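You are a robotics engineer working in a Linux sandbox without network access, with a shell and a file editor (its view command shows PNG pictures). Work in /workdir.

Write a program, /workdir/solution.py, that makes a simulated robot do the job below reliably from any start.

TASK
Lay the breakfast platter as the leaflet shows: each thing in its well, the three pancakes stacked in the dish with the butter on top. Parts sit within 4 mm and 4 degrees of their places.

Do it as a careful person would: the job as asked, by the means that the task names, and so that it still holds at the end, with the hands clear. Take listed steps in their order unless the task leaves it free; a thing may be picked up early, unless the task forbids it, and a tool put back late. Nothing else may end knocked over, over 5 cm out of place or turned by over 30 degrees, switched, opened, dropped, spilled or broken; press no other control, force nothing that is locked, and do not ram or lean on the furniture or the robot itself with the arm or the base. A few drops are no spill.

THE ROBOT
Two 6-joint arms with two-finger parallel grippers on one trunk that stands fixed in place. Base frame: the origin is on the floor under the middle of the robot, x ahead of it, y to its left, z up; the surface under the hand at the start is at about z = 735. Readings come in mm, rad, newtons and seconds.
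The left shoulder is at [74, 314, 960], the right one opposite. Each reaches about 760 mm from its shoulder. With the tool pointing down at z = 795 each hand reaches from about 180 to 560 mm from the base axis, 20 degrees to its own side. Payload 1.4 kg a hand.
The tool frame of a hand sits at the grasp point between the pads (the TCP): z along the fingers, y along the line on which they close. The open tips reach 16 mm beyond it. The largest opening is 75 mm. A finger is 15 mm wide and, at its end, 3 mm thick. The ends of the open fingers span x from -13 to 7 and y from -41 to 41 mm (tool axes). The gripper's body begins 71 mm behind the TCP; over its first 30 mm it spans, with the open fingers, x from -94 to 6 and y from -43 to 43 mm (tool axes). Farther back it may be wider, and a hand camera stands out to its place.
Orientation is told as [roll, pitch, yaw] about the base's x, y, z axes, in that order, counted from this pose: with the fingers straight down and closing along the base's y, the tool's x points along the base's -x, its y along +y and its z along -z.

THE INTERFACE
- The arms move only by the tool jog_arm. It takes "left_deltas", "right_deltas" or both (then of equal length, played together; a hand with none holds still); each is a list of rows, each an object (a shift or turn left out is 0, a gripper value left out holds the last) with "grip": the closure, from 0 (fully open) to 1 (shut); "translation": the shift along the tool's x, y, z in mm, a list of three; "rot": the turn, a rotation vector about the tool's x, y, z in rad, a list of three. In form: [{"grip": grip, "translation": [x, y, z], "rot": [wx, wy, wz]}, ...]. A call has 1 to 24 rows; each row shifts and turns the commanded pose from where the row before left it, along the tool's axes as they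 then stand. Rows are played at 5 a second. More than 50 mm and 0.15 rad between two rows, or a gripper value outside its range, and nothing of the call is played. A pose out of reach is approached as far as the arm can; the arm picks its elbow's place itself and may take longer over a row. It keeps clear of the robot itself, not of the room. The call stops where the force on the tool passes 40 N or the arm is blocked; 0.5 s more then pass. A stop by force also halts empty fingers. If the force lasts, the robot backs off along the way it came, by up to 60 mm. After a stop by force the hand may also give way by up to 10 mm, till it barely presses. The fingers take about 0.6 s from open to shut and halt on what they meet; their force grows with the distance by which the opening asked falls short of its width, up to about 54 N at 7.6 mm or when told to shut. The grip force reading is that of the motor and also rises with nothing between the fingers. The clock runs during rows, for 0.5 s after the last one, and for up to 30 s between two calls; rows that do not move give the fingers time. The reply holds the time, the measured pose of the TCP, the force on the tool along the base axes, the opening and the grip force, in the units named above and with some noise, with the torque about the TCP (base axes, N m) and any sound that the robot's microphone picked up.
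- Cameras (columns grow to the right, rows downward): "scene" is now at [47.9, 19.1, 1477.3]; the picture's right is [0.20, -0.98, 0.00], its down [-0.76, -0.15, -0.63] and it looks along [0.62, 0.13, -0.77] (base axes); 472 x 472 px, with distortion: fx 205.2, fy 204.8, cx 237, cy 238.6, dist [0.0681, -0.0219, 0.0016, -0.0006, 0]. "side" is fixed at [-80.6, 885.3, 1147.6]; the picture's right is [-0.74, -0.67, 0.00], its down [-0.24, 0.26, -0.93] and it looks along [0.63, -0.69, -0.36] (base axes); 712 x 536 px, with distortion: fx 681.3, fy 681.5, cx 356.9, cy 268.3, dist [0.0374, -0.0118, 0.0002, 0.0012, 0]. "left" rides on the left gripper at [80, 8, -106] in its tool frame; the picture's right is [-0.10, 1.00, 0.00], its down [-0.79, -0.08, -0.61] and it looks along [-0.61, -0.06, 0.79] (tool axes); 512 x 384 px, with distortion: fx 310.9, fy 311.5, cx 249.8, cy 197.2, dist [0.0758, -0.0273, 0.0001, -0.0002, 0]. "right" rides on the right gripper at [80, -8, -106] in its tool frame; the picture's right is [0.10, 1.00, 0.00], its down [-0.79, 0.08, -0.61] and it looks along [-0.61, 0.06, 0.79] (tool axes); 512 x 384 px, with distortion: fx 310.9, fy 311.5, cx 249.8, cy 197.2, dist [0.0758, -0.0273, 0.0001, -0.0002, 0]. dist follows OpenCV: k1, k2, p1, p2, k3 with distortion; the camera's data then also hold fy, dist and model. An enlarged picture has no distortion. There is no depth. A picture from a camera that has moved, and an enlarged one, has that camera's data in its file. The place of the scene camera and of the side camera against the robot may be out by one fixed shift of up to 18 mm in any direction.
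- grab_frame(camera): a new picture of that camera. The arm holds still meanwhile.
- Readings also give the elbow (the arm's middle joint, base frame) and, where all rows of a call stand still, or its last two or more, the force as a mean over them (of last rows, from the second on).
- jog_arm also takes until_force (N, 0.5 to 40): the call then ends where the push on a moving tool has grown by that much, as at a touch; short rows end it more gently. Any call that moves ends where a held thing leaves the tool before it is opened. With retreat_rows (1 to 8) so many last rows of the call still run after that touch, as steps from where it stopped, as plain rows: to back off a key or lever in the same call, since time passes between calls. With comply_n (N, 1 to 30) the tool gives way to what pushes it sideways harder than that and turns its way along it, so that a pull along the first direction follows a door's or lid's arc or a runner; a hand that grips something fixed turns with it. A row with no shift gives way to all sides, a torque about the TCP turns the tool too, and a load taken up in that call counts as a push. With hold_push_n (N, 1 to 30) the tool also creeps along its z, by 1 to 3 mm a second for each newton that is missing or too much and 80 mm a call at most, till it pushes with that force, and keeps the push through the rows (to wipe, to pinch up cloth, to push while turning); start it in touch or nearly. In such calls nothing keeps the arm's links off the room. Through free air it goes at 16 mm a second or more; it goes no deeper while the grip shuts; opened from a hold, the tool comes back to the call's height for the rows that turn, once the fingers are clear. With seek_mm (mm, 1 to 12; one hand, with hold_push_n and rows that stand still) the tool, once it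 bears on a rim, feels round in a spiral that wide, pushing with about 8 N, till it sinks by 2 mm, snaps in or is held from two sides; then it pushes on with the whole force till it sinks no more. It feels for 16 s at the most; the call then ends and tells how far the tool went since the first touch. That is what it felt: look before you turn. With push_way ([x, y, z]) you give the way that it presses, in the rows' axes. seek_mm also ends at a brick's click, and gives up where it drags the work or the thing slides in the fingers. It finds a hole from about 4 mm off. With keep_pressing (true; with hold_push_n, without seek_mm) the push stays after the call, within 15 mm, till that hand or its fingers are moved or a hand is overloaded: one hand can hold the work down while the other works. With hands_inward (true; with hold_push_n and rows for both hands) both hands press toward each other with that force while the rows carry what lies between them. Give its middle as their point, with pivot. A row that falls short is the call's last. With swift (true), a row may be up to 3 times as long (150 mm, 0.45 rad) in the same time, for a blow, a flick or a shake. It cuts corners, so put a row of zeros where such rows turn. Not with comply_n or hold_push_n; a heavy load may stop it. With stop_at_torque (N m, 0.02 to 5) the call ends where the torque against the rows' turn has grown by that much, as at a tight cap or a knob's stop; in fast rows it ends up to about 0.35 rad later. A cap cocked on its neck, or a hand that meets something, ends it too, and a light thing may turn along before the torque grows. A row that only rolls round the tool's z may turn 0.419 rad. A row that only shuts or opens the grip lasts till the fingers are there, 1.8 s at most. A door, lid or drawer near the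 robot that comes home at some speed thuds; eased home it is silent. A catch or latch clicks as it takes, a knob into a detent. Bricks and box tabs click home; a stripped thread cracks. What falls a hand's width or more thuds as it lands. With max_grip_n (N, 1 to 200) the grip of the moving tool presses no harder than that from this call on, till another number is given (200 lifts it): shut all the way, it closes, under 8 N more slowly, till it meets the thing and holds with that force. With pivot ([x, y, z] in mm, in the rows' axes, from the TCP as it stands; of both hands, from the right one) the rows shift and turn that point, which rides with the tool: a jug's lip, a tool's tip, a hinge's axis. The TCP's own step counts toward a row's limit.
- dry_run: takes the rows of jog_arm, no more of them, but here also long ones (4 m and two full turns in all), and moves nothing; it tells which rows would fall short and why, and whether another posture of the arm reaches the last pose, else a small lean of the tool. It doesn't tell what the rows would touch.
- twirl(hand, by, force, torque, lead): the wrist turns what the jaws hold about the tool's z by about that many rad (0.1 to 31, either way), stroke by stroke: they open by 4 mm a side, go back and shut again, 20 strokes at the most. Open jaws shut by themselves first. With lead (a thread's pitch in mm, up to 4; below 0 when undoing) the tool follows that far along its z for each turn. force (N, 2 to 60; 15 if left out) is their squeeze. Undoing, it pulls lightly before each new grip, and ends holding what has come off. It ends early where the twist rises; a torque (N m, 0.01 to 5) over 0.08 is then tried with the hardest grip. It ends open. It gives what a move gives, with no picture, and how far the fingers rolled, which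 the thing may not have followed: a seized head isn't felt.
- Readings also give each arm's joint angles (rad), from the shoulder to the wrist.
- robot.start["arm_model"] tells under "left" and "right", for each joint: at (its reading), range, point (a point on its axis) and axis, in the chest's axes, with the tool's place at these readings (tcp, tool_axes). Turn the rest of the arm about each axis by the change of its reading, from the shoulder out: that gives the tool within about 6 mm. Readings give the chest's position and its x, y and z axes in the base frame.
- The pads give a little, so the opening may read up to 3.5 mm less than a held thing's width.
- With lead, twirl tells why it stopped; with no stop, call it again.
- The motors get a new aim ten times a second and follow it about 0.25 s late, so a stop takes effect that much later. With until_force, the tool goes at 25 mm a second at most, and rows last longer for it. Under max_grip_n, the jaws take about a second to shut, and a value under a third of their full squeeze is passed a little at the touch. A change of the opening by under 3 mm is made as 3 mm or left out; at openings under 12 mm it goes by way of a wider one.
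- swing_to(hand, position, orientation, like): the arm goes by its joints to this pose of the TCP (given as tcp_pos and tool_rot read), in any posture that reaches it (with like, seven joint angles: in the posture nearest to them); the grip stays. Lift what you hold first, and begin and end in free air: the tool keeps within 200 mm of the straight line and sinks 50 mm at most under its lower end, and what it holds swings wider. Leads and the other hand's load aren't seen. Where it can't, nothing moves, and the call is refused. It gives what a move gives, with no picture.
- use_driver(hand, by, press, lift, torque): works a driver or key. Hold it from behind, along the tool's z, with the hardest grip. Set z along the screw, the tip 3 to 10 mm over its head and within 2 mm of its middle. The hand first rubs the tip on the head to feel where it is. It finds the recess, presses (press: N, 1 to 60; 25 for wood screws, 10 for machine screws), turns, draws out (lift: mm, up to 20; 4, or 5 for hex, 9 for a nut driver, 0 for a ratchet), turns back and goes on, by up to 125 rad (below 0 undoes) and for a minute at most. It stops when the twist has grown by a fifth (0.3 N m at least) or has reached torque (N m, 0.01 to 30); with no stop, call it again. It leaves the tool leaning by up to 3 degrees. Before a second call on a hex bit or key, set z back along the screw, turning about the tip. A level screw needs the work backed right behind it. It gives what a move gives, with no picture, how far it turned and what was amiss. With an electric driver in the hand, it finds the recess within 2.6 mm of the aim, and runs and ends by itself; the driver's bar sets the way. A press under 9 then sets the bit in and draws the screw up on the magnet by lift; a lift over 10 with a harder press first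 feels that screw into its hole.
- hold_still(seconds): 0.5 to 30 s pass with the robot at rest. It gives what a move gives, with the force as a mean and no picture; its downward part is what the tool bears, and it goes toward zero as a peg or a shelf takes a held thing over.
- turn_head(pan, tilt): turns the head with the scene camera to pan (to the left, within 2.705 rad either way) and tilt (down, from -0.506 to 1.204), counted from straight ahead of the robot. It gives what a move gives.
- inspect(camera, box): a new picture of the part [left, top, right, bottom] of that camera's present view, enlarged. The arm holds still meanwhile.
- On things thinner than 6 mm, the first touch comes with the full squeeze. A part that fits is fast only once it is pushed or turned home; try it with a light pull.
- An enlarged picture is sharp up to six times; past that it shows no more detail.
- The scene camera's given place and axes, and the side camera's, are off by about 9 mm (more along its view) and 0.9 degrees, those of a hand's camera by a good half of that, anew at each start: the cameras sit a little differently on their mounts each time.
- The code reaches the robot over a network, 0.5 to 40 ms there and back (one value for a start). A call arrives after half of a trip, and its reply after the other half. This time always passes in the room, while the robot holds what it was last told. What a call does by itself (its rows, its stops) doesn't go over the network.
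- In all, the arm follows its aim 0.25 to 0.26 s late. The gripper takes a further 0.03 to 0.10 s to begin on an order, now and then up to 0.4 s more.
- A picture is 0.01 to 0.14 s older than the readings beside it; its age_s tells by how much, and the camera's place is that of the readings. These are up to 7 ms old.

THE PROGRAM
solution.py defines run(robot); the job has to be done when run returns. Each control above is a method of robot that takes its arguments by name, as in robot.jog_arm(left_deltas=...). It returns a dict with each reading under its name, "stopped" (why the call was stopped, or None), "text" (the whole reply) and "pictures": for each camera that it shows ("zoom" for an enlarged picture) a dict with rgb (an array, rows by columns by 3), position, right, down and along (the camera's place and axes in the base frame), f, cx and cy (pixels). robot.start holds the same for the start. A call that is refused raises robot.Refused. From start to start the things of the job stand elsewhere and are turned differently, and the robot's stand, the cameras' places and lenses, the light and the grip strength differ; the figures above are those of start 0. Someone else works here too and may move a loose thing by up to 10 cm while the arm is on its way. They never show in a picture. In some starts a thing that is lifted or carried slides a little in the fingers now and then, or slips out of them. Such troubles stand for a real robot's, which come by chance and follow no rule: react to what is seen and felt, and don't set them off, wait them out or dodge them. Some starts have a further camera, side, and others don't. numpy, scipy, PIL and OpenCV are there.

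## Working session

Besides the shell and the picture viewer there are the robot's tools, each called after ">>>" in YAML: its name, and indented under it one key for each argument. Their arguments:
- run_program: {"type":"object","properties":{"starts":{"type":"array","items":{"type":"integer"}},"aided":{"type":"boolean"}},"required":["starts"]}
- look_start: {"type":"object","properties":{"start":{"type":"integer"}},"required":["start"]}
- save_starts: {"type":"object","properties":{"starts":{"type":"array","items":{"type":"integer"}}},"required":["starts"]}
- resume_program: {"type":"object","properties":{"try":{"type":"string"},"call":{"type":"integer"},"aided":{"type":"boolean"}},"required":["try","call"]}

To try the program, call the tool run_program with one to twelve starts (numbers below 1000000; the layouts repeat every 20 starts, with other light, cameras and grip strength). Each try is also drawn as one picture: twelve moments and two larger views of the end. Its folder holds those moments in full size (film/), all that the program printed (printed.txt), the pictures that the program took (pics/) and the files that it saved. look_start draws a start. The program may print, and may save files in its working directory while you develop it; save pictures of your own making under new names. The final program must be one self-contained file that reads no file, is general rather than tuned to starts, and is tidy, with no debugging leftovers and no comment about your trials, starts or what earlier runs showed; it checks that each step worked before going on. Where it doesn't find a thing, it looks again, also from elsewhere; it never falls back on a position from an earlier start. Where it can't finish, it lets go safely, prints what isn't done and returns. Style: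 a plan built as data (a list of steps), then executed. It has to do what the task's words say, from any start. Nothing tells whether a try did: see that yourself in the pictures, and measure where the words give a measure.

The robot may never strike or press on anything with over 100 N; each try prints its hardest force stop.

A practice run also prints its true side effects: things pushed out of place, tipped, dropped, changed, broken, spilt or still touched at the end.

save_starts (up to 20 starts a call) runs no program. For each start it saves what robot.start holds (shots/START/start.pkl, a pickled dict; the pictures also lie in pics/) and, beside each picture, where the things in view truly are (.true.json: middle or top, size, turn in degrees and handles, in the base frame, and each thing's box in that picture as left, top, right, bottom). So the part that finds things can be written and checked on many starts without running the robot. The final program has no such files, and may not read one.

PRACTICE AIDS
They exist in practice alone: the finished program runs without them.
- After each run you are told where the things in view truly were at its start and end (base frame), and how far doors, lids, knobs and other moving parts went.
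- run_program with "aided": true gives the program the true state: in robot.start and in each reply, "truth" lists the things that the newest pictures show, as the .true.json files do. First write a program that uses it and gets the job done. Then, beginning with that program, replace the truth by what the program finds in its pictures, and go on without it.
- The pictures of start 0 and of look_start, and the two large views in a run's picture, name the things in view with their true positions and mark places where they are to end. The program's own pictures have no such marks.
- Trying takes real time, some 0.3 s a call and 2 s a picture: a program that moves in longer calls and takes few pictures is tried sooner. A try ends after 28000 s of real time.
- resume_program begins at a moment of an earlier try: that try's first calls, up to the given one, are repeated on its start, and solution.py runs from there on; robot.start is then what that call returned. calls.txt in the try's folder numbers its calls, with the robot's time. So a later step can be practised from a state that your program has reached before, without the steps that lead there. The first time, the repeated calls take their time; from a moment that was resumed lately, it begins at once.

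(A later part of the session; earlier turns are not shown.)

```bash
cd /workdir; cat dev/src/g_world.py
```

```text
# ---------------------------------------------------------------- the table and what lies on it

CELL = 2.
GRID_CENTRE, GRID_HALF = np.array([480., 0.]), np.array([420., 860.])
GRID = np.dstack(np.meshgrid(*(c + np.arange(-h, h + 1, CELL) for c, h in zip(GRID_CENTRE, GRID_HALF)), indexing='ij'))
RING_ON_BOARD = (117, -80, 7)
SLAB_CENTRE = np.array([0., 0., 835.])
ON_SLOT_RIM = [pose(rot_x(side * 15 * DEG), (0, side * 1.3, 2.2)) for side in (-1, 1)]     # a handle with one edge on the rim
SURE, LIKELY, CLEAR, FOUND = .88, .75, .68, .5      # grades of a fit
WOOD_LIKE = ('egg', 'cruet')                        # kinds for which wood and its shadows can pass
BROAD = ('dish', 'napkin')                          # kinds that lean only a little with one end on a rim


def cells(points):
    """Flat indices into a height map."""
    ij = np.clip(((points[..., :2] - GRID[0, 0]) / CELL + .5).astype(np.int32), 0, np.array(GRID.shape[:2], np.int32) - 1)
    return ij[..., 0] * GRID.shape[1] + ij[..., 1]


def disc(radius):
    n = int(round(radius / CELL))
    return (np.hypot(*np.mgrid[-n:n + 1, -n:n + 1]) <= n + .3).astype(np.uint8)


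def grid_in(T):
    return (GRID - T[:2, 3]) @ rot_z(heading(T))[:2, :2]


def beyond_rectangle(points, half, corner):
    """How far points lie outside a rectangle with round corners; negative inside."""
    over = np.abs(points) - half + corner
    return np.linalg.norm(np.maximum(over, 0), axis=-1) + np.minimum(over.max(-1), 0) - corner


def raise_to(heights, points):
    np.maximum.at(heights.reshape(-1), cells(points), points[:, 2])


def likeness(tone, colour):
    """How well tones, taken against the wood's, agree with a colour: 0 to 1."""
    mean, spread = np.array(COLOURS[colour], np.float32)
    return 1 / (1 + (((tone - mean) / spread) ** 2).sum(-1) / 6) ** 3


def wood_tone(view, platter):
    uv = view.project(apply(platter, np.insert(np.mgrid[-100:101:8., -165:166:8.].reshape(2, -1).T, 2, 0, axis=1)))
    tone = sample(view.tone, uv)
    return np.median(tone[view.contains(uv) & wooden(tone)], 0)


def hold_level(T, goal):
    """Equations that let T slide and spin, but keep the height and the lean of a goal."""
    weights = np.array([.1, .1, 2, 2 / DEG, 2 / DEG, .2 / DEG])
    return np.diag(weights), weights * twist_between(T, goal, T[:3, 3])


def on_edge(kind, T):
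    """Which of its narrow sides a fork or spoon lies on, as 1 or -1; 0 if it lies flat, and for other kinds."""
    return int(np.sign(T[2, 1])) if kind in RIVALS and abs(T[2, 1]) > .6 else 0


def usual_way_up(kind, T):
    """Of the poses that look the same, the one that is most like the thing's pose on the platter."""
    if kind == 'napkin':
        turns = [flip @ rot_z(a) for flip in (np.eye(3), rot_x(np.pi)) for a in around(360)]
        return T @ pose(max(turns, key=lambda R: (T[0, :3] @ R[:, 2]) - T[2, :3] @ R[:, 0]))
    return T @ pose(rot_x(np.pi)) if kind in BOXES + ('pancake',) and T[2, 2] < 0 and not on_edge(kind, T) else T


def edge_directions(tone, noise):
    """The direction of the tone's slope in each pixel as a vector at twice its angle, of length up to 1 on a clear edge."""
    aa = ab = bb = 0
    for channel, weight in enumerate(CONTRAST):
        a, b = np.gradient(tone[..., channel] * weight)
        aa, ab, bb = aa + a * a, ab + a * b, bb + b * b
    return np.dstack([aa - bb, 2 * ab]) / (aa + bb + noise)[..., None]


def roundness(view, centres, radius):
    """How much of the outline of a ball at each of these centres shows in the picture."""
    scale = float(1 / np.median(view.mm_per_pixel(centres))) if len(centres) else 1.
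    doubled = edge_directions(view.tone, .0008 / scale ** 2)
    doubled = cv2.GaussianBlur(doubled * (cv2.dilate(view.taken, disc(4)) == 0)[..., None], (0, 0), 2 * scale)
    way = unit(centres - view.pose[:3, 3])
    first = unit(np.cross(way, (0, 1, 0)))
    a = around(24)[:, None]
    uv = view.project(centres[:, None] + radius * (np.cos(a) * first[:, None] + np.sin(a) * np.cross(way, first)[:, None]))
    out = unit(uv - uv.mean(1, keepdims=True))
    weights = np.stack([out[..., 1] ** 2 - out[..., 0] ** 2, 2 * out[..., 0] * out[..., 1]], -1)
    parts = [(sample(doubled, uv[i:i + 30000]) * weights[i:i + 30000]).sum(-1).mean(1) for i in range(0, len(uv), 30000)]
    return np.maximum(np.concatenate(parts + [[]]), 0)


@dataclass(eq=False)
class Thing:
    kind: str
    pose: np.ndarray = None     # None while it is lost
    seat: np.ndarray = None     # its place in the platter's frame
    views: list = field(default_factory=list)       # pictures of it where it now lies
    hidden: bool = False        # whether it is only presumed to lie under another thing
    lost_at: np.ndarray = None  # where it went missing, until a hand's camera has seen it again
    mirages: list = field(default_factory=list)     # where the head's camera has seemed to show it since it was last held

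    @property
    def shape(self):
        return SHAPES[self.kind]

    def lose(self):
        self.lost_at = self.pose[:3, 3] if self.lost_at is None else self.lost_at
        self.pose, self.views, self.hidden = None, [], False

    def lost_near(self, points, distance):
        return self.lost_at is not None and np.linalg.norm(points[..., :2] - self.lost_at[:2], axis=-1) < distance

    def triangles(self):
        return apply(self.pose, self.shape.vertices)[self.shape.faces]

    def points(self):
        return apply(self.pose, np.vstack([self.shape.points, self.shape.vertices]))


class World:
    """Everything seen so far, in a frame in which the platter is level."""

    def __init__(self, platter):
        self.platter, self.boards, self.fixtures, self.things = platter, [], [], []
        self.slab = Thing('slab', pose(p=SLAB_CENTRE))
        self.failures = []                                              # hands and tool poses at which a move went wrong
        self.wood = {}                                                  # the wood's tone in each camera
        self.leaflet = np.zeros(GRID.shape[:2], np.float32)             # heights
        self.clutter = np.zeros(GRID.shape[:2], bool)                   # where something unknown may stand
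        self.level()

    def level(self):
        """Rebuild the height map of the table, the boards and the platter."""
        ground = np.full(GRID.shape[:2], TABLE, np.float32)
        for board in self.boards:
            ground[beyond_rectangle(grid_in(board), BOARD_HALF, 15) < 0] = BOARD_TOP
        local = grid_in(self.platter)
        ground[beyond_rectangle(local, PLATTER_HALF, 20) < 0] = PLATTER_TOP
        for x, y, r in ROUND_WELLS.values():
            ground[np.linalg.norm(local - (x, y), axis=-1) < r] = PLATTER_TOP - WELL_DEPTH
        for x, y, a, b in SLOTS.values():
            ground[(np.abs(local - (x, y)) < (a, b)).all(-1)] = PLATTER_TOP - WELL_DEPTH
        for fixture in self.fixtures:
            raise_to(ground, fixture.points())
        self.ground, self.sunken = ground, (beyond_rectangle(local, PLATTER_HALF, 20) < -3).reshape(-1)
        front = np.mean([board[0, 3] - BOARD_HALF[0] for board in self.boards] or [self.platter[0, 3] - 170])
        self.on_table = (GRID[..., 0] > max(front, 190)).reshape(-1)

    def others(self, thing=None):
        return [other for other in self.things if other is not thing and other.pose is not None]

    def upon(self, thing):
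        """The things that lie on a thing."""
        if thing.pose is None:
            return []
        bottom = thing.points()[:, 2].min()
        return [other for other in self.others(thing) if other.points()[:, 2].min() > bottom + 3
                and np.linalg.norm((other.pose - thing.pose)[:2, 3]) < min(.7 * thing.shape.radius, 30)]

    def beneath_others(self, thing):
        """The poses that a thing would have right under each of the things that lie on it, the lowest first."""
        above = sorted(self.upon(thing), key=lambda other: other.pose[2, 3])
        return [shifted(thing.pose, (other.pose - thing.pose)[:3, 3] * (1, 1, 0)) for other in above]

    def miss(self, thing):
        """A thing that does not show where it was is lost; but a pancake may be hidden under the next one."""
        if any(thing.kind == other.kind for other in self.upon(thing)):
            thing.pose, thing.views, thing.hidden = self.beneath_others(thing)[0], [], True
        else:
            thing.lose()

    def least_grade(self, thing, fit):
        """How good a fit from near by has to be to be believed. Wood cannot pass for an egg where it hides the egg cup."""
        in_its_cup = thing.kind == 'egg' and self.near_seat(thing, fit.pose) and fit.colour > .45
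        doubtful = thing.kind in WOOD_LIKE or self.clutter.reshape(-1)[cells(fit.pose[:3, 3])]
        return CLEAR if doubtful and not in_its_cup else FOUND

    def heights(self, *without):
        heights = self.ground.copy()
        for other in self.others():
            if other not in without:
                raise_to(heights, other.points())
        return cv2.morphologyEx(heights, cv2.MORPH_CLOSE, np.ones((2, 2), np.uint8))

    def hiding(self, eye, centre, radius, without=None):
        """The triangles of whatever may stand between an eye and a ball."""
        way = unit(centre - eye)
        near = [other for other in self.others(without)
                if np.linalg.norm(np.cross(other.pose[:3, 3] - eye, way)) < radius + other.shape.radius]
        return [other.triangles() for other in near + [self.slab]]

    def tones(self, view, uv=None):
        return (view.tone if uv is None else sample(view.tone, uv)) - self.wood[view.camera]

    def find_boards(self, view):
        tone, covered, _ = plan_view(view, self.tones(view), BOARD_TOP, GRID_CENTRE, GRID_HALF, CELL)
        evidence = (likeness(tone, 'green') - likeness(tone, 'wood')) * covered
        self.boards = []
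        for side in (1, -1):
            best, n = (0,), 105
            for yaw in np.arange(-12, 12.1, 1.) * DEG:
                local = np.mgrid[-n:n + 1, -n:n + 1].transpose(1, 2, 0) * CELL @ rot_z(yaw)[:2, :2]
                beyond = (np.abs(local) - BOARD_HALF).max(-1)
                template = (np.clip(-beyond, -1, 1) * (beyond < 16)).astype(np.float32)
                score = cv2.filter2D(evidence, -1, template) * (side * grid_in(self.platter)[..., 1] > 200)
                if score.max() > best[0]:
                    best = (score.max(), pose(rot_z(yaw), (*GRID.reshape(-1, 2)[score.argmax()], BOARD_TOP)))
            if best[0] > 4000:
                self.boards.append(best[1])
                if side > 0:
                    self.fixtures = [Thing('ring', best[1] @ pose(p=RING_ON_BOARD))]
        self.level()

    def find_leaflet(self, view):
        """The leaflet leans back from its lower edge, which is where paper begins behind the platter."""
        tone, covered, points = plan_view(view, self.tones(view), TABLE, self.platter[:2, 3] + (290, 0), (170, 340), CELL)
        paper = ((tone[..., 1] > -.08) & (tone[..., 2] < -.26) & covered).astype(np.uint8)
        paper = cv2.morphologyEx(paper, cv2.MORPH_OPEN, np.ones((2, 9), np.uint8))
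        front = points[paper.argmax(0), np.arange(paper.shape[1]), :2][paper.any(0)]
        best = (60, None)
        for yaw in np.arange(-30, 30.1, .5) * DEG:
            local = front @ rot_z(yaw)[:2, :2]
            agree = np.abs(local[:, :1] - local[:, 0]) < 2.5
            row = agree[agree.sum(1).argmax()] if len(front) else agree
            if row.sum() > best[0]:
                best = (row.sum(), pose(rot_z(yaw), (*front[row].mean(0), TABLE)))
        edge = best[1] if best[1] is not None else self.platter @ pose(p=(170, 0, 0))
        local = grid_in(edge)
        within = (local[..., 0] > -2) & (np.abs(local[..., 1]) < 240)
        self.leaflet = np.where(within, TABLE + np.minimum(8 + 1.5 * local[..., 0], 270), 0).astype(np.float32)

    def find_clutter(self, view):
        """Mark sharp outlines that belong to nothing known."""
        tone, covered, _ = plan_view(view, self.tones(view), TABLE, GRID_CENTRE, GRID_HALF, CELL)
        steep = np.linalg.norm(np.stack(np.gradient(tone, axis=(0, 1)), -1) * CONTRAST[:, None], axis=-2)
        odd = ((steep * (.6, 1)).max(-1) > .07) | (likeness(tone, 'wood') < .03) | ~covered
        known = (self.ground > TABLE).astype(np.uint8)
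        for thing in self.others():
            known.reshape(-1)[cells(view.on_plane(view.project(thing.points()), TABLE))] = 1
        odd &= (cv2.dilate(known, disc(18)) == 0) & (GRID[..., 0] > 260) & (np.abs(grid_in(self.platter)[..., 1]) > 340)
        odd &= cv2.erode(self.on_table.reshape(odd.shape).astype(np.uint8), disc(20)) > 0
        self.clutter = cv2.morphologyEx(odd.astype(np.uint8), cv2.MORPH_CLOSE, disc(16)) > 0

    # -- measuring things

    def resting(self, thing):
        """A prior that makes a thing touch what is under it, and lie flat where that is flat."""
        heights = self.heights(thing, *self.upon(thing))
        floor, bumps = cv2.erode(heights, disc(4)).reshape(-1), cv2.dilate(heights, disc(2)).reshape(-1)

        def prior(T):
            points = apply(T, thing.shape.points[:1500])
            under = cells(points)
            gap = np.clip(0, (points[:, 2] - bumps[under]).min(), (points[:, 2] - floor[under]).min())
            firm = 1 / (1.2 + (points[:, 2] - floor[under]).min() - (points[:, 2] - bumps[under]).min())
            up = T[2, :3]
            faces = np.vstack([np.eye(3), -np.eye(3)]) if thing.kind in BOXES else np.array([UP, -UP, unit(up * (1, 1, 0))])
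            lean = np.cross(T[:3, :3] @ faces[(faces @ up).argmax()], UP)
            flat = bumps[under].max() - floor[under].min() < 1 and np.linalg.norm(lean) < .35
            stiff = 0 if thing.kind == 'egg' else 1 / DEG if flat else .2 / DEG if thing.kind in RIVALS else .04 / DEG
            return np.diag([0, 0, firm, stiff, stiff, 0]), np.r_[0, 0, -gap * firm, stiff * lean]
        return prior

    def near_seat(self, thing, T):
        return thing.seat is not None and np.linalg.norm((self.platter @ thing.seat - T)[:3, 3]) < 15

    def mark_wells(self, view):
        """Keep the rims of the wells and slots from being taken for the outlines of things."""
        view.taken = np.zeros(view.rgb.shape[:2], np.uint8)
        for rim in RIMS:
            rim = apply(self.platter, rim)
            uv = view.project(rim)
            width = int(2 + 1.2 / view.mm_per_pixel(rim).mean())
            for a, b in zip(uv, np.roll(uv, 1, 0)):
                if view.contains(np.array([a, b]), -60).all():
                    cv2.line(view.taken, *(tuple(int(round(x)) for x in end) for end in (a, b)), 1, width)

    def fit(self, thing, T, views, reaches, prior, shape=None, fussy=1.):
        """Fit a thing's outline, and grade it by outline and colours; `fussy` tells how much the colours count."""
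        shape = shape or SHAPES['spoon on edge' if thing.kind == 'spoon' and on_edge(thing.kind, T) else thing.kind]
< truncated lines 284-292 >
...dges_of, reaches, prior)
        points, colours = apply(fit.pose, shape.points[:400]), shape.colours[shape.point_face[:400]]
        grades = []
        for view, match in zip(views, fit.match):
            seen = view.sees(points, hiding[view] + [apply(fit.pose, shape.vertices)[shape.faces]])
            tone = self.tones(view, view.project(points))
            likes = [likeness(tone[seen & (colours == c)], c) for c in set(colours)]
            weights = [min(len(like), 4 if c == 'steel' else 12) for c, like in zip(set(colours), likes)]
            colour = sum(w * like.mean() for w, like in zip(weights, likes) if w) / max(sum(weights), 1)
            fit.colour += colour / len(views)
            grades.append(match * min(1., colour / fussy / (.45 if view.camera == 'scene' else .22)))
        fit.grade = float(np.dot(grades, fit.sight) / max(sum(fit.sight), .3))
        return fit

    def unexplained(self, view, thing):
        """The pixels that may show a thing: the free part of the working area, and the tops that it may lie on."""
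        small = np.dstack(np.meshgrid(*(np.arange(0, n, 4.) for n in view.size)))
        spots = view.on_plane(small, PLATTER_TOP + 5)
        local = np.abs(apply(inverse(self.platter), spots) - (60, 0, 0))
        inside = (local[..., 0] < 270) & (local[..., 1] < 600) & (self.leaflet.reshape(-1)[cells(spots)] < TABLE + 60)
        inside[inside] = view.sees(spots[inside], view.blockers + [self.slab.triangles()])
        free = np.ones(view.rgb.shape[:2], np.uint8)
        for other in sorted(self.others(thing), key=lambda other: other.pose[2, 3]):
            corners = apply(other.pose, other.shape.vertices)
            uv = view.project(corners).astype(np.int32)
            if view.contains(uv).any():
                cv2.fillConvexPoly(free, cv2.convexHull(uv), 0)
                if thing.kind in BEARS.get(other.kind, ()):
                    cv2.fillConvexPoly(free, cv2.convexHull(uv[corners[:, 2] > corners[:, 2].max() - 1.5]), 1)
        return free * cv2.resize(inside.astype(np.uint8), tuple(view.size), interpolation=cv2.INTER_NEAREST)

    def candidates(self, thing, view, near=None, count=7):
        """Spots on the table, or on what stands there, where the picture suggests this thing."""
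        tone, colour, half = self.tones(view), LOOKS[thing.kind][0], min(thing.shape.height / 2, 20)
        like = likeness(tone, colour)
        if colour != 'shell':
            like /= like + likeness(tone, 'wood') + likeness(tone, 'green') + .1
        like *= self.unexplained(view, thing)
        score, covered, points = plan_view(view, like, BOARD_TOP + half, GRID_CENTRE, GRID_HALF, 2 * CELL)
        blur = {'dish': 28, 'lid': 4, 'butter': 6, 'fork': 8, 'spoon': 8}.get(thing.kind, 11)
        score = cv2.GaussianBlur(score * covered, (0, 0), blur / (2 * CELL))
        if near is not None:
            score *= np.linalg.norm(points[..., :2] - near[:2], axis=-1) < 160
        if thing.kind == 'egg':
            score[score < .12] = 0
            score[score > 0] = score[score > 0] ** .5 * roundness(view, points[score > 0], 23)
        peaks = np.flatnonzero((score == cv2.dilate(score, disc(8))) & (score > .2 * score.max()) & (score > .02))
        spots = points.reshape(-1, 1, 3)[peaks[np.argsort(-score.reshape(-1)[peaks])[:count]]]
        rays = spots + np.linspace(90, 0, 46)[:, None] * (view.pose[:3, 3] - spots) / (view.pose[2, 3] - spots[..., 2:])
        landed = rays[..., 2] < np.maximum(self.floor(thing)[cells(rays)], BOARD_TOP) + half + 1
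        return list(rays[np.arange(len(rays)), landed.argmax(1)])

    def floor(self, thing):
        """The heights of what is broad enough to bear a thing."""
        return cv2.erode(self.heights(thing, *self.upon(thing)), disc(6)).reshape(-1)

    def guesses(self, thing, view, spot, attitudes, count=3):
        """The poses near a spot at which the thing's colours and outline roughly agree with the picture."""
        shape, eye, floor = thing.shape, view.pose[:3, 3], self.floor(thing)
        frame = aligning(UP, unit(spot - eye))
        play, distance = int(6 + shape.radius / 4) * 2, np.linalg.norm(spot - eye)
        n = int(shape.radius * 1.6 + play)
        patch = spot + np.insert(np.mgrid[-n:n + 1, -n:n + 1].transpose(1, 2, 0), 2, 0, axis=-1) @ frame.T
        tone = self.tones(view, view.project(patch))
        doubled = cv2.GaussianBlur(edge_directions(tone, .002), (0, 0), 1.5).reshape(-1, 2)
        names = sorted(set(shape.colours))
        likes = np.array([cv2.GaussianBlur(likeness(tone, c), (0, 0), 1).ravel() for c in names])
        steps = np.mgrid[-play:play + 1:2, -play:play + 1:2].reshape(2, -1).T
        own, colours = shape.points[:260], shape.colours[shape.point_face[:260]]

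        def to_patch(points):
            d = (points - eye) @ frame
            return d[:, :2] / d[:, 2:] * distance

        def indices(points):
            ij = np.clip(np.round(to_patch(points)).astype(int) + n + steps[:, None], 0, 2 * n)
            return ij[..., 0] * (2 * n + 1) + ij[..., 1]

        def settle(T, through):
            """T slid along a camera ray until it rests."""
            for _ in range(2):
                points = apply(T, own)
                T = shifted(T, -through / through[2] * (points[:, 2] - floor[cells(points)]).min())
            return T

        found = []
        for R in attitudes:
            key = own[(colours == LOOKS[thing.kind][0]) & (shape.normals[shape.point_face[:260]] @ R.T @ frame[:, 2] < 0)]
            T = settle(pose(R, spot - R @ (key.mean(0) if len(key) else np.zeros(3))), frame[:, 2])
            seen = view.sees(apply(T, own), [apply(T, shape.vertices)[shape.faces]])
            points, along = outline(shape, T, view, count=70)[:2]
            if seen.sum() < 10 or len(points) < 10:
                continue
            angle = 2 * np.arctan2(*(to_patch(points + along) - to_patch(points)).T[::-1])
            edge = -(doubled[indices(points)] * np.c_[np.cos(angle), np.sin(angle)]).sum(-1).mean(1)
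            score = 2 * edge + likes[np.searchsorted(names, colours[seen]), indices(apply(T, own[seen]))].mean(1)
            step = frame[:, :2] @ steps[score.argmax()] * np.linalg.norm(T[:3, 3] - eye) / distance
            found.append((score.max(), settle(shifted(T, step), frame[:, 2])))
        return [T for _, T in sorted(found, key=lambda pair: -pair[0])[:count]]

    def possible(self, thing, fit, view):
        """Whether a fit can be believed: enough in sight, not within the leaflet, nor where the head was misled before."""
        T = fit.pose
        points = apply(T, thing.shape.points[:200])
        under = cells(points)
        in_leaflet = (self.leaflet.reshape(-1)[under] > points[:, 2] + 10) & (self.ground.reshape(-1)[under] == TABLE)
        mirage = view.camera == 'scene' and any(np.linalg.norm(place - T[:3, 3]) < 11 for place in thing.mirages)
        return fit.sight[0] > .45 and in_leaflet.mean() < .3 and not mirage

    def is_rival(self, thing, fit, view):
        """Whether what was taken for the fork is rather the spoon, or the other way round."""
        if thing.kind not in RIVALS:
            return False
        eye, rival = view.pose[:3, 3], RIVALS[thing.kind]
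        way = unit(apply(fit.pose, HANDLE_MIDDLE) - eye)
        if any(np.linalg.norm(np.cross(apply(other.pose, HANDLE_MIDDLE) - eye, way)) < 11
               for other in self.others() if other.kind == rival):
            return True
        return any(self.fit(thing, T, [view], (3, 2, 1.5, 1), self.resting(thing), SHAPES[rival]).match[0] > fit.match[0]
                   for T in (fit.pose, pose(rot_z(heading(fit.pose)), fit.pose[:3, 3])))

    def search(self, thing, view, near=None):
        """The best fit of a lost thing anywhere in a picture, or near a point; None if there is none."""
        best, merit, prior, reaches = None, -np.inf, self.resting(thing), (4, 3, 2, 1.5, 1)
        spots = [(spot, 0) for spot in self.candidates(thing, view, near)]
        if near is not None:
            spots.append((near, 0))
        elif thing.seat is not None and view.camera == 'scene':
            seat = (self.platter @ thing.seat)[:3, 3]
            spots.append((seat, .1 if thing.lost_near(seat, 40) else .35))
        for attitudes, handicap in zip(LOOKS[thing.kind][1:], (0, .2)):
            for spot, doubt in spots:
                for T in self.guesses(thing, view, spot, attitudes):
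                    fit = self.fit(thing, T, [view], reaches, prior)
                    worth = fit.merit * min(fit.sight[0] / .7, 1) - handicap - doubt
                    if worth > merit and self.possible(thing, fit, view) and not self.is_rival(thing, fit, view):
                        best, merit = fit, worth
                if best and best.grade > SURE:
                    break
            if best and best.grade > LIKELY:
                break
        return best

    def locate(self, thing, view):
        """The best fit where a thing is thought to be; failing that, leaning there; failing that, nearby."""
        T, prior, reaches = thing.pose, self.resting(thing), (6, 4, 3, 2, 1.5, 1)
        fit = best_of(self.fit(thing, start, [view], reaches, prior, fussy=.4) for start in [T] + self.beneath_others(thing))
        if self.near_seat(thing, T):
            fit = best_of([fit, self.fit_seated(thing, T, [view])])
        if fit.grade < LIKELY:
            foot = T[:3, 3] - thing.shape.height / 2 * UP
            leaning = [twisted(T, np.r_[2 * UP, turn_of(R)], foot) for R in tilts((9, 6))]
            fit = best_of([fit] + [self.fit(thing, T, [view], reaches, prior, fussy=.4) for T in leaning])
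        other = self.search(thing, view, T[:3, 3]) if fit.grade < LIKELY else None
        if other is None or other.grade < CLEAR:
            return fit
        return other if other.merit > fit.merit + min(.1 + np.linalg.norm((other.pose - T)[:3, 3]) / 200, .3) else fit

    def fit_seated(self, thing, T, views, off=np.eye(4)):
        """The best fit of a thing that has the height and the lean of its place, or of a pose that is off by so much."""
        seat, stiff = self.platter @ thing.seat @ off, 0 if thing.kind == 'egg' else 5 / DEG

        def prior(T):
            lean = np.cross(T[:3, :3] @ seat[2, :3], UP)
            return np.diag([0, 0, 2, stiff, stiff, 0]), np.r_[0, 0, 2 * (seat - T)[2, 3], stiff * lean]
        upright = aligning(T[:3, :3] @ seat[2, :3], UP) @ T[:3, :3]
        starts = (pose(upright, seat[:3, 3]), pose(upright if stiff else T[:3, :3], np.r_[T[:2, 3], seat[2, 3]]))
        return best_of(self.fit(thing, start, views, (3, 2, 1.5, 1, 1), prior, fussy=.4) for start in starts)

    def refine(self, thing, T, views):
        """The best fit to several pictures among the poses that look much like T."""
        fit = partial(self.fit, thing, views=views, prior=self.resting(thing), fussy=1. if thing.pose is None else .4)
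        if thing.kind == 'cup':
            body = fit(T, reaches=(5, 3, 2, 1.5), shape=SHAPES['bare cup']).pose
            known = (T if thing.pose is None else thing.pose)[:3, :3]
            starts = [self.turned_to_handle(thing, pose(aligning(known[:, 2], body[:3, 2]) @ known, body[:3, 3]), views)]
        else:
            turns = [rot_x(np.pi)] if on_edge(thing.kind, T) else LOOKALIKES.get(thing.kind, [])
            rough = [fit(T @ pose(R), reaches=(5, 3, 2)) for R in FLAT + turns]
            starts = [start.pose for start in sorted(rough, key=lambda fit: -fit.merit)[:3]]
        best = best_of(fit(start, reaches=(2, 1.5, 1, 1)) for start in starts)
        best.pose = usual_way_up(thing.kind, best.pose)
        if not self.near_seat(thing, best.pose):
            return best
        lean = np.arccos(np.clip(best.pose[2, :3] @ thing.seat[2, :3], -1, 1))
        doubt = .14 if lean > 6 * DEG or len(views) > 1 else .35
        if thing.kind in BROAD and lean > 1.4 * DEG and len(views) > 1:
            doubt = .03
        options = [(best, doubt), (self.fit_seated(thing, best.pose, views), 0)]
        if thing.kind in RIVALS:
            options += [(self.fit_seated(thing, best.pose, views, off), .04 if len(views) > 1 else .15) for off in ON_SLOT_RIM]
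        log('  options', *options)
        return max(options, key=lambda option: option[0].merit - option[1])[0]

    def confirms(self, thing, view):
        """Whether a picture shows a thing just where it is thought to be, or hides that spot."""
        fit = self.fit(thing, thing.pose, [view], (4, 3, 2, 1.5, 1), lambda T: hold_level(T, thing.pose), fussy=.6)
        change = twist_between(thing.pose, fit.pose, thing.pose[:3, 3])
        log('confirm', thing, fit, change[:3], change[5] / DEG)
        still = np.linalg.norm(change[:3]) < 2.5 and abs(change[5]) < min(3 / thing.shape.radius, 2.5 * DEG)
        return fit.sight[0] < .3 or (fit.grade > .6 and still)

    def shows_gone(self, thing, view):
        """Whether a hand's picture shows that a thing has left the spot where it was measured."""
        self.mark_wells(view)
        fit = self.fit(thing, thing.pose, [view], (5, 3, 2, 1.5, 1), lambda T: hold_level(T, thing.pose), fussy=.4)
        log('last look', thing, fit, fit.colour, (fit.pose - thing.pose)[:3, 3])
        return fit.sight[0] > .3 and (fit.grade < .4 or np.linalg.norm((fit.pose - thing.pose)[:2, 3]) > 7)

    def turned_to_handle(self, cup, T, views):
        """A cup's pose, turned about its axis until its handle covers most blue beside its body."""
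        angles = np.arange(-180, 180, 1.5) * DEG
        turned = T @ pose(rot_z(angles))
        loop = apply(turned, cup.shape.points[np.hypot(*cup.shape.points[:, :2].T) > 31][:60])
        evidence = .05 * np.exp(-(angles / .2) ** 2) * (cup.pose is not None)
        for view in views:
            eye, body = view.pose[:3, 3], apply(T, SHAPES['bare cup'].vertices * 1.04)[SHAPES['bare cup'].faces]
            beside = view.sees(loop, view.blockers + self.hiding(eye, T[:3, 3], cup.shape.radius, cup))
            beside[beside] = unhidden(eye, loop[beside], [body], -100)
            tone = self.tones(view, view.project(loop))
            blue = likeness(tone, 'blue')
            blue /= blue + sum(likeness(tone, colour) for colour in ('wood', 'green', 'white')) + .01
            evidence += ((blue - .4) * beside).mean(1)
        return turned[cv2.GaussianBlur(evidence, (0, 0), 1).argmax()]

    def move_platter(self, T):
        """Take over a new level pose of the platter; what stands on it goes along."""
        T = pose(rot_z(heading(T)), (*T[:2, 3], PLATTER_TOP))
        for thing in self.others():
            if self.on_platter(thing.pose):
                thing.pose, thing.views = T @ inverse(self.platter) @ thing.pose, []
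        self.platter = T
        self.level()

    def on_platter(self, T, margin=0.):
        return beyond_rectangle(apply(inverse(self.platter), T[:3, 3])[:2], PLATTER_HALF, 20) < margin
```

```bash
cd /workdir; d=$(ls -d */*068*218* */*/*068*218* 2>/dev/null | head -1); echo $d; ls -d */*068* | head; cat $d/printed.txt | head -120; cat dev/src/c_parts.py dev/src/k_plan.py
```

```text
runs/068_start218
dev/clean068.py
dev/src068
pics/ends068.png
runs/068_start214
runs/068_start215
runs/068_start216
runs/068_start217
runs/068_start218
runs/068_start219
runs/068_start228
spoon: the spoon is not where it was
pancake: the right arm stopped: stopped in row 4 (right hand): the held thing left the tool; the commanded pose is now the measured one
pancake: the pancake is nowhere to be seen
pancake: the pancake is nowhere to be seen
pancake: the pancake is nowhere to be seen
pancake: the pancake is nowhere to be seen
pancake: the pancake is nowhere to be seen
pancake: the pancake is nowhere to be seen
pancake: the pancake is nowhere to be seen
pancake: the pancake is nowhere to be seen
pancake: the pancake is nowhere to be seen
pancake: the pancake is nowhere to be seen
pancake: the pancake is nowhere to be seen
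pancake: the pancake is nowhere to be seen
pancake: the pancake is nowhere to be seen
Not in its place: pancake, pancake, butter

# Rows of (radius, z, colour up to the next row).
PROFILES = {
    'dish': [(0, 0, 'blue'), (54, 0, 'blue'), (54, 4.2, 'blue'), (64, 7.8, 'blue'), (66.1, 26, 'blue'), (64.8, 27, 'blue'),
             (62.5, 26, 'blue'), (60.6, 9.9, 'blue'), (53, 6, 'blue'), (0, 6, '')],
    'pancake': [(0, 0, 'crust'), (25.1, 0, 'crumb'), (27.6, 2.8, 'crumb'), (28.2, 7, 'crumb'), (28, 17, 'crumb'),
                (26.9, 21.5, 'crumb'), (25.6, 24, 'crust'), (0, 24, '')],
    'egg cup': [(0, 0, 'white'), (20, 0, 'white'), (20, 4.4, 'white'), (10.6, 10, 'white'), (10, 15.6, 'white'),
                (17.1, 25, 'white'), (21.1, 36.8, 'white'), (20, 38, 'white'), (17.8, 38, 'white'), (14, 26.5, 'white'),
                (0, 22, '')],
    'egg': [(21 * np.sin(a) * (1 + .21 * np.cos(a) - .03 * np.cos(a) ** 3), 27.1 * (1 - np.cos(a)), 'shell')
            for a in np.linspace(0, np.pi, 19)],
    'cup': [(0, 0, 'blue'), (23.8, 0, 'blue'), (24, 4, 'blue'), (27.8, 9.9, 'blue'), (29.5, 57.8, 'blue'),
            (28.4, 58.8, 'blue'), (26.9, 57.8, 'blue'), (25, 9, 'blue'), (0, 9, '')],
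    'cruet': [(0, 0, 'amber'), (20, 0, 'amber'), (20.9, 1, 'amber'), (20.8, 43.7, 'amber'), (17.9, 53, 'amber'),
              (13.7, 57.7, 'amber'), (8.7, 62.1, 'amber'), (8.8, 75.8, 'amber'), (9.9, 78, 'amber'), (7.1, 78, 'cork'),
              (8.6, 90, 'cork'), (0, 90, '')],
    'pot': [(0, 0, 'white'), (22, 0, 'white'), (23, 1.4, 'white'), (22.9, 39.9, 'white'), (19.4, 39.7, 'white'),
            (19.5, 29.8, 'jam'), (0, 29.8, '')],
    'lid': [(0, 0, 'white'), (17.7, 0, 'white'), (18, 6, 'white'), (24, 6, 'white'), (24.1, 8.8, 'white'), (5.4, 13.5, 'red'),
            (6.9, 19.6, 'red'), (7.4, 24.3, 'red'), (4.2, 27, 'red'), (0, 27, '')],
    'napkin': [(0, 0, 'red'), (15.45, 0, 'red'), (15.45, 55.4, 'band'), (16.3, 55.7, 'band'), (16.3, 74.3, 'band'),
               (15.45, 74.6, 'red'), (15.45, 130, 'red'), (0, 130, '')],
    'ring': [(0, 0, 'green'), (15, 0, 'green'), (18, 14, 'green'), (15.5, 14, 'green'), (13, 3, 'green'), (0, 3, '')],
}
# The rows of each profile that show as lines.
CREASES = {'dish': (4, 6, 7), 'pancake': (1, 6), 'egg cup': (8, 9), 'cup': (4, 6), 'pot': (3, 4, 5), 'napkin': (3, 4),
           'cruet': (9,), 'ring': (3,)}
CUP_HANDLE = tube([(29, 48.7), (38, 48.8), (44.1, 46.1), (45.9, 39.1), (45, 29.2), (41.7, 23.9), (35.9, 22), (28, 19.9)],
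                  2.9, 'blue')
HANDLE = bar(-75.5, 8, 19.2, 0, 15.8, 'handle', 3.3), bar(8, 32, 5.6, 6.4, 9.4, 'steel')        # of the fork and the spoon
HANDLE_MIDDLE = np.array([-34., 0, 0])
BOWL = (53.1, 0, 10.4), (23.1, 14.1, 4.8)
FORK_ROOT = bar(32.2, 44.2, 19.4, 6.4, 9.4, 'steel')
TINES = [bar(44.2, 76, 2.8, 6.4, 9.4, 'steel', y=y) for y in (-8.3, -2.75, 2.75, 8.3)]

SHAPES = {name: Shape(lathe(profile), creases=CREASES.get(name, ())) for name, profile in PROFILES.items()}
SHAPES['bare cup'] = SHAPES['cup']
SHAPES['cup'] = Shape(lathe(PROFILES['cup']), CUP_HANDLE, creases=CREASES['cup'])
SHAPES['butter'] = Shape(bar(-11.1, 11.1, 22.2, 0, 15.2, 'butter', 1.5))
SHAPES['spoon'] = Shape(*HANDLE, bowl(*BOWL, 'steel'))
SHAPES['spoon on edge'] = Shape(*HANDLE, bowl(*BOWL, 'green'))      # its bowl then mirrors what it lies on
SHAPES['fork'] = Shape(*HANDLE, FORK_ROOT, *TINES)
SHAPES['fork'].rough = Shape(*HANDLE, FORK_ROOT)
SHAPES['slab'] = Shape(bar(-100, 155, 880, 0, 60, ''))      # the plate on which the arms stand

# Lightness, pinkness and yellowness against those of the platter's wood, and how much each varies.
COLOURS = {
    'wood': ((-.05, 0, -.01), (.3, .035, .08)), 'green': ((.19, -.16, -.35), (.35, .035, .05)),
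    'amber': ((-.45, .01, .26), (.3, .08, .2)), 'band': ((.2, .01, -.35), (.25, .04, .05)),
    'blue': ((-.25, -.04, -.7), (.6, .06, .12)), 'butter': ((.28, -.15, -.09), (.3, .045, .1)),
    'cork': ((.14, -.045, -.1), (.3, .035, .07)), 'crumb': ((.1, -.08, -.13), (.28, .05, .1)),
    'crust': ((-.09, .07, .155), (.2, .05, .09)), 'handle': ((-.5, .06, -.22), (.25, .05, .07)),
    'jam': ((-.85, .6, -.11), (.35, .22, .13)), 'red': ((-.32, .41, -.13), (.28, .14, .13)),
    'shell': ((0, .015, .015), (.28, .03, .08)), 'steel': ((.2, .02, -.455), (.45, .035, .07)),
    'white': ((.28, .02, -.45), (.3, .035, .06)),
}

FLAT, ON_EDGE = [np.eye(3)], [rot_x(np.pi / 2)]
STANDING, TOPPLED = tilts((0, 1), (20, 6)), tilts((45, 8), (70, 12), (95, 14), (120, 10), (155, 6), (180, 1))
# For each kind, in the order of the search: the colour that it is sought by, its likely attitudes, and the less likely ones.
LOOKS = {
    'dish': ('blue', tilts((0, 1), (10, 6)), tilts((20, 8), (40, 8))),
    'cup': ('blue', spun(FLAT, 18), spun([R @ rot_z(a) for R in (rot_x(.35), rot_x(np.pi / 2)) for a in around(6)], 10)),
    'napkin': ('red', spun([rot_y(np.pi / 2)], 24, np.pi), spun([rot_y(1.35)], 36) + FLAT),
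    'pot': ('jam', STANDING, TOPPLED),
    'lid': ('red', STANDING, TOPPLED),
    'egg cup': ('white', STANDING, TOPPLED),
    'pancake': ('crust', STANDING, tilts((45, 8), (90, 12))),
    'butter': ('butter', spun(FLAT, 6, np.pi / 2),
               [T @ R for T in tilts((25, 6)) for R in spun(FLAT, 4, np.pi / 2)] + spun(ON_EDGE, 8, np.pi)),
    'spoon': ('handle', spun(FLAT, 48), spun(ON_EDGE, 48)),
    'fork': ('handle', spun(FLAT, 48), spun(ON_EDGE, 48)),
    'cruet': ('amber', STANDING + tilts((90, 24)), tilts((45, 10), (75, 18))),
    'egg': ('shell', tilts((0, 1), (45, 5), (95, 8)), tilts((135, 5), (180, 1))),
}
# Turns about a thing's own axes that change its outline little.
LOOKALIKES = {'egg': tilts((40, 6), (80, 8), (130, 6), (180, 1)), 'butter': tilts((18, 6))}
RIVALS = {'fork': 'spoon', 'spoon': 'fork'}                         # kinds that look much alike
BOXES = ('butter', 'fork', 'spoon')                                 # kinds that can rest on any of six faces
BEARS = {'dish': set(LOOKS) - {'cup'}, 'pancake': {'butter'}}       # what is searched for on top of each kind
SQUASH = {'pancake': 17}                                            # how far soft food gives between the pads
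BITES = {'butter': 1., 'pancake': 5.5}                              # how far the pads may press into food that keeps a dent



# ---------------------------------------------------------------- the plan

@dataclass(eq=False)
class Step:
    """Put a thing of this kind over the middle of a well or slot."""
    kind: str
    well: str
    height: float = 0.          # of its bottom above the well's floor
    sinks: float = 0.           # how far it goes into a close fit
    let_go: float = 0.          # how far above its place it is let go; below zero, it is pressed home
    attitude: np.ndarray = field(default_factory=lambda: np.eye(3))
    thing: Thing = None
    leeway: float = 2.4         # mm and degrees; it grows each time the thing is set down
    aim_off: np.ndarray = field(default_factory=lambda: np.zeros(3))    # against the side on which it missed its slot
    tries: int = 0              # how many are left
    dead_ends: int = 0          # how often in a row no move was found

    @property
    def seat(self):
        """The thing's place in the platter's frame."""
        x, y = {**ROUND_WELLS, **SLOTS}[self.well][:2]
        return pose(self.attitude, (x, y, self.height - WELL_DEPTH - (SHAPES[self.kind].vertices @ self.attitude[2]).min()))


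PLAN = [
    Step('dish', 'dish', sinks=WELL_DEPTH, let_go=-.5),
    Step('pancake', 'dish', 6),
    Step('pancake', 'dish', 30),
    Step('pancake', 'dish', 54),
    Step('butter', 'dish', 77.7),
    Step('egg cup', 'egg cup', sinks=WELL_DEPTH, let_go=-.5),
    Step('cruet', 'cruet', sinks=WELL_DEPTH, let_go=-.5),
    Step('pot', 'pot', sinks=WELL_DEPTH, let_go=-.5),
    Step('egg', 'egg cup', 28.2, let_go=-1.5),
    Step('lid', 'pot', 33.8, sinks=6, let_go=-.5),
    Step('cup', 'cup', sinks=WELL_DEPTH, let_go=-.5, attitude=rot_z(-np.pi / 2)),
    Step('napkin', 'napkin', sinks=WELL_DEPTH, attitude=rot_y(np.pi / 2)),
    Step('spoon', 'spoon', sinks=WELL_DEPTH, let_go=1),
    Step('fork', 'fork', sinks=WELL_DEPTH, let_go=1),
]
```

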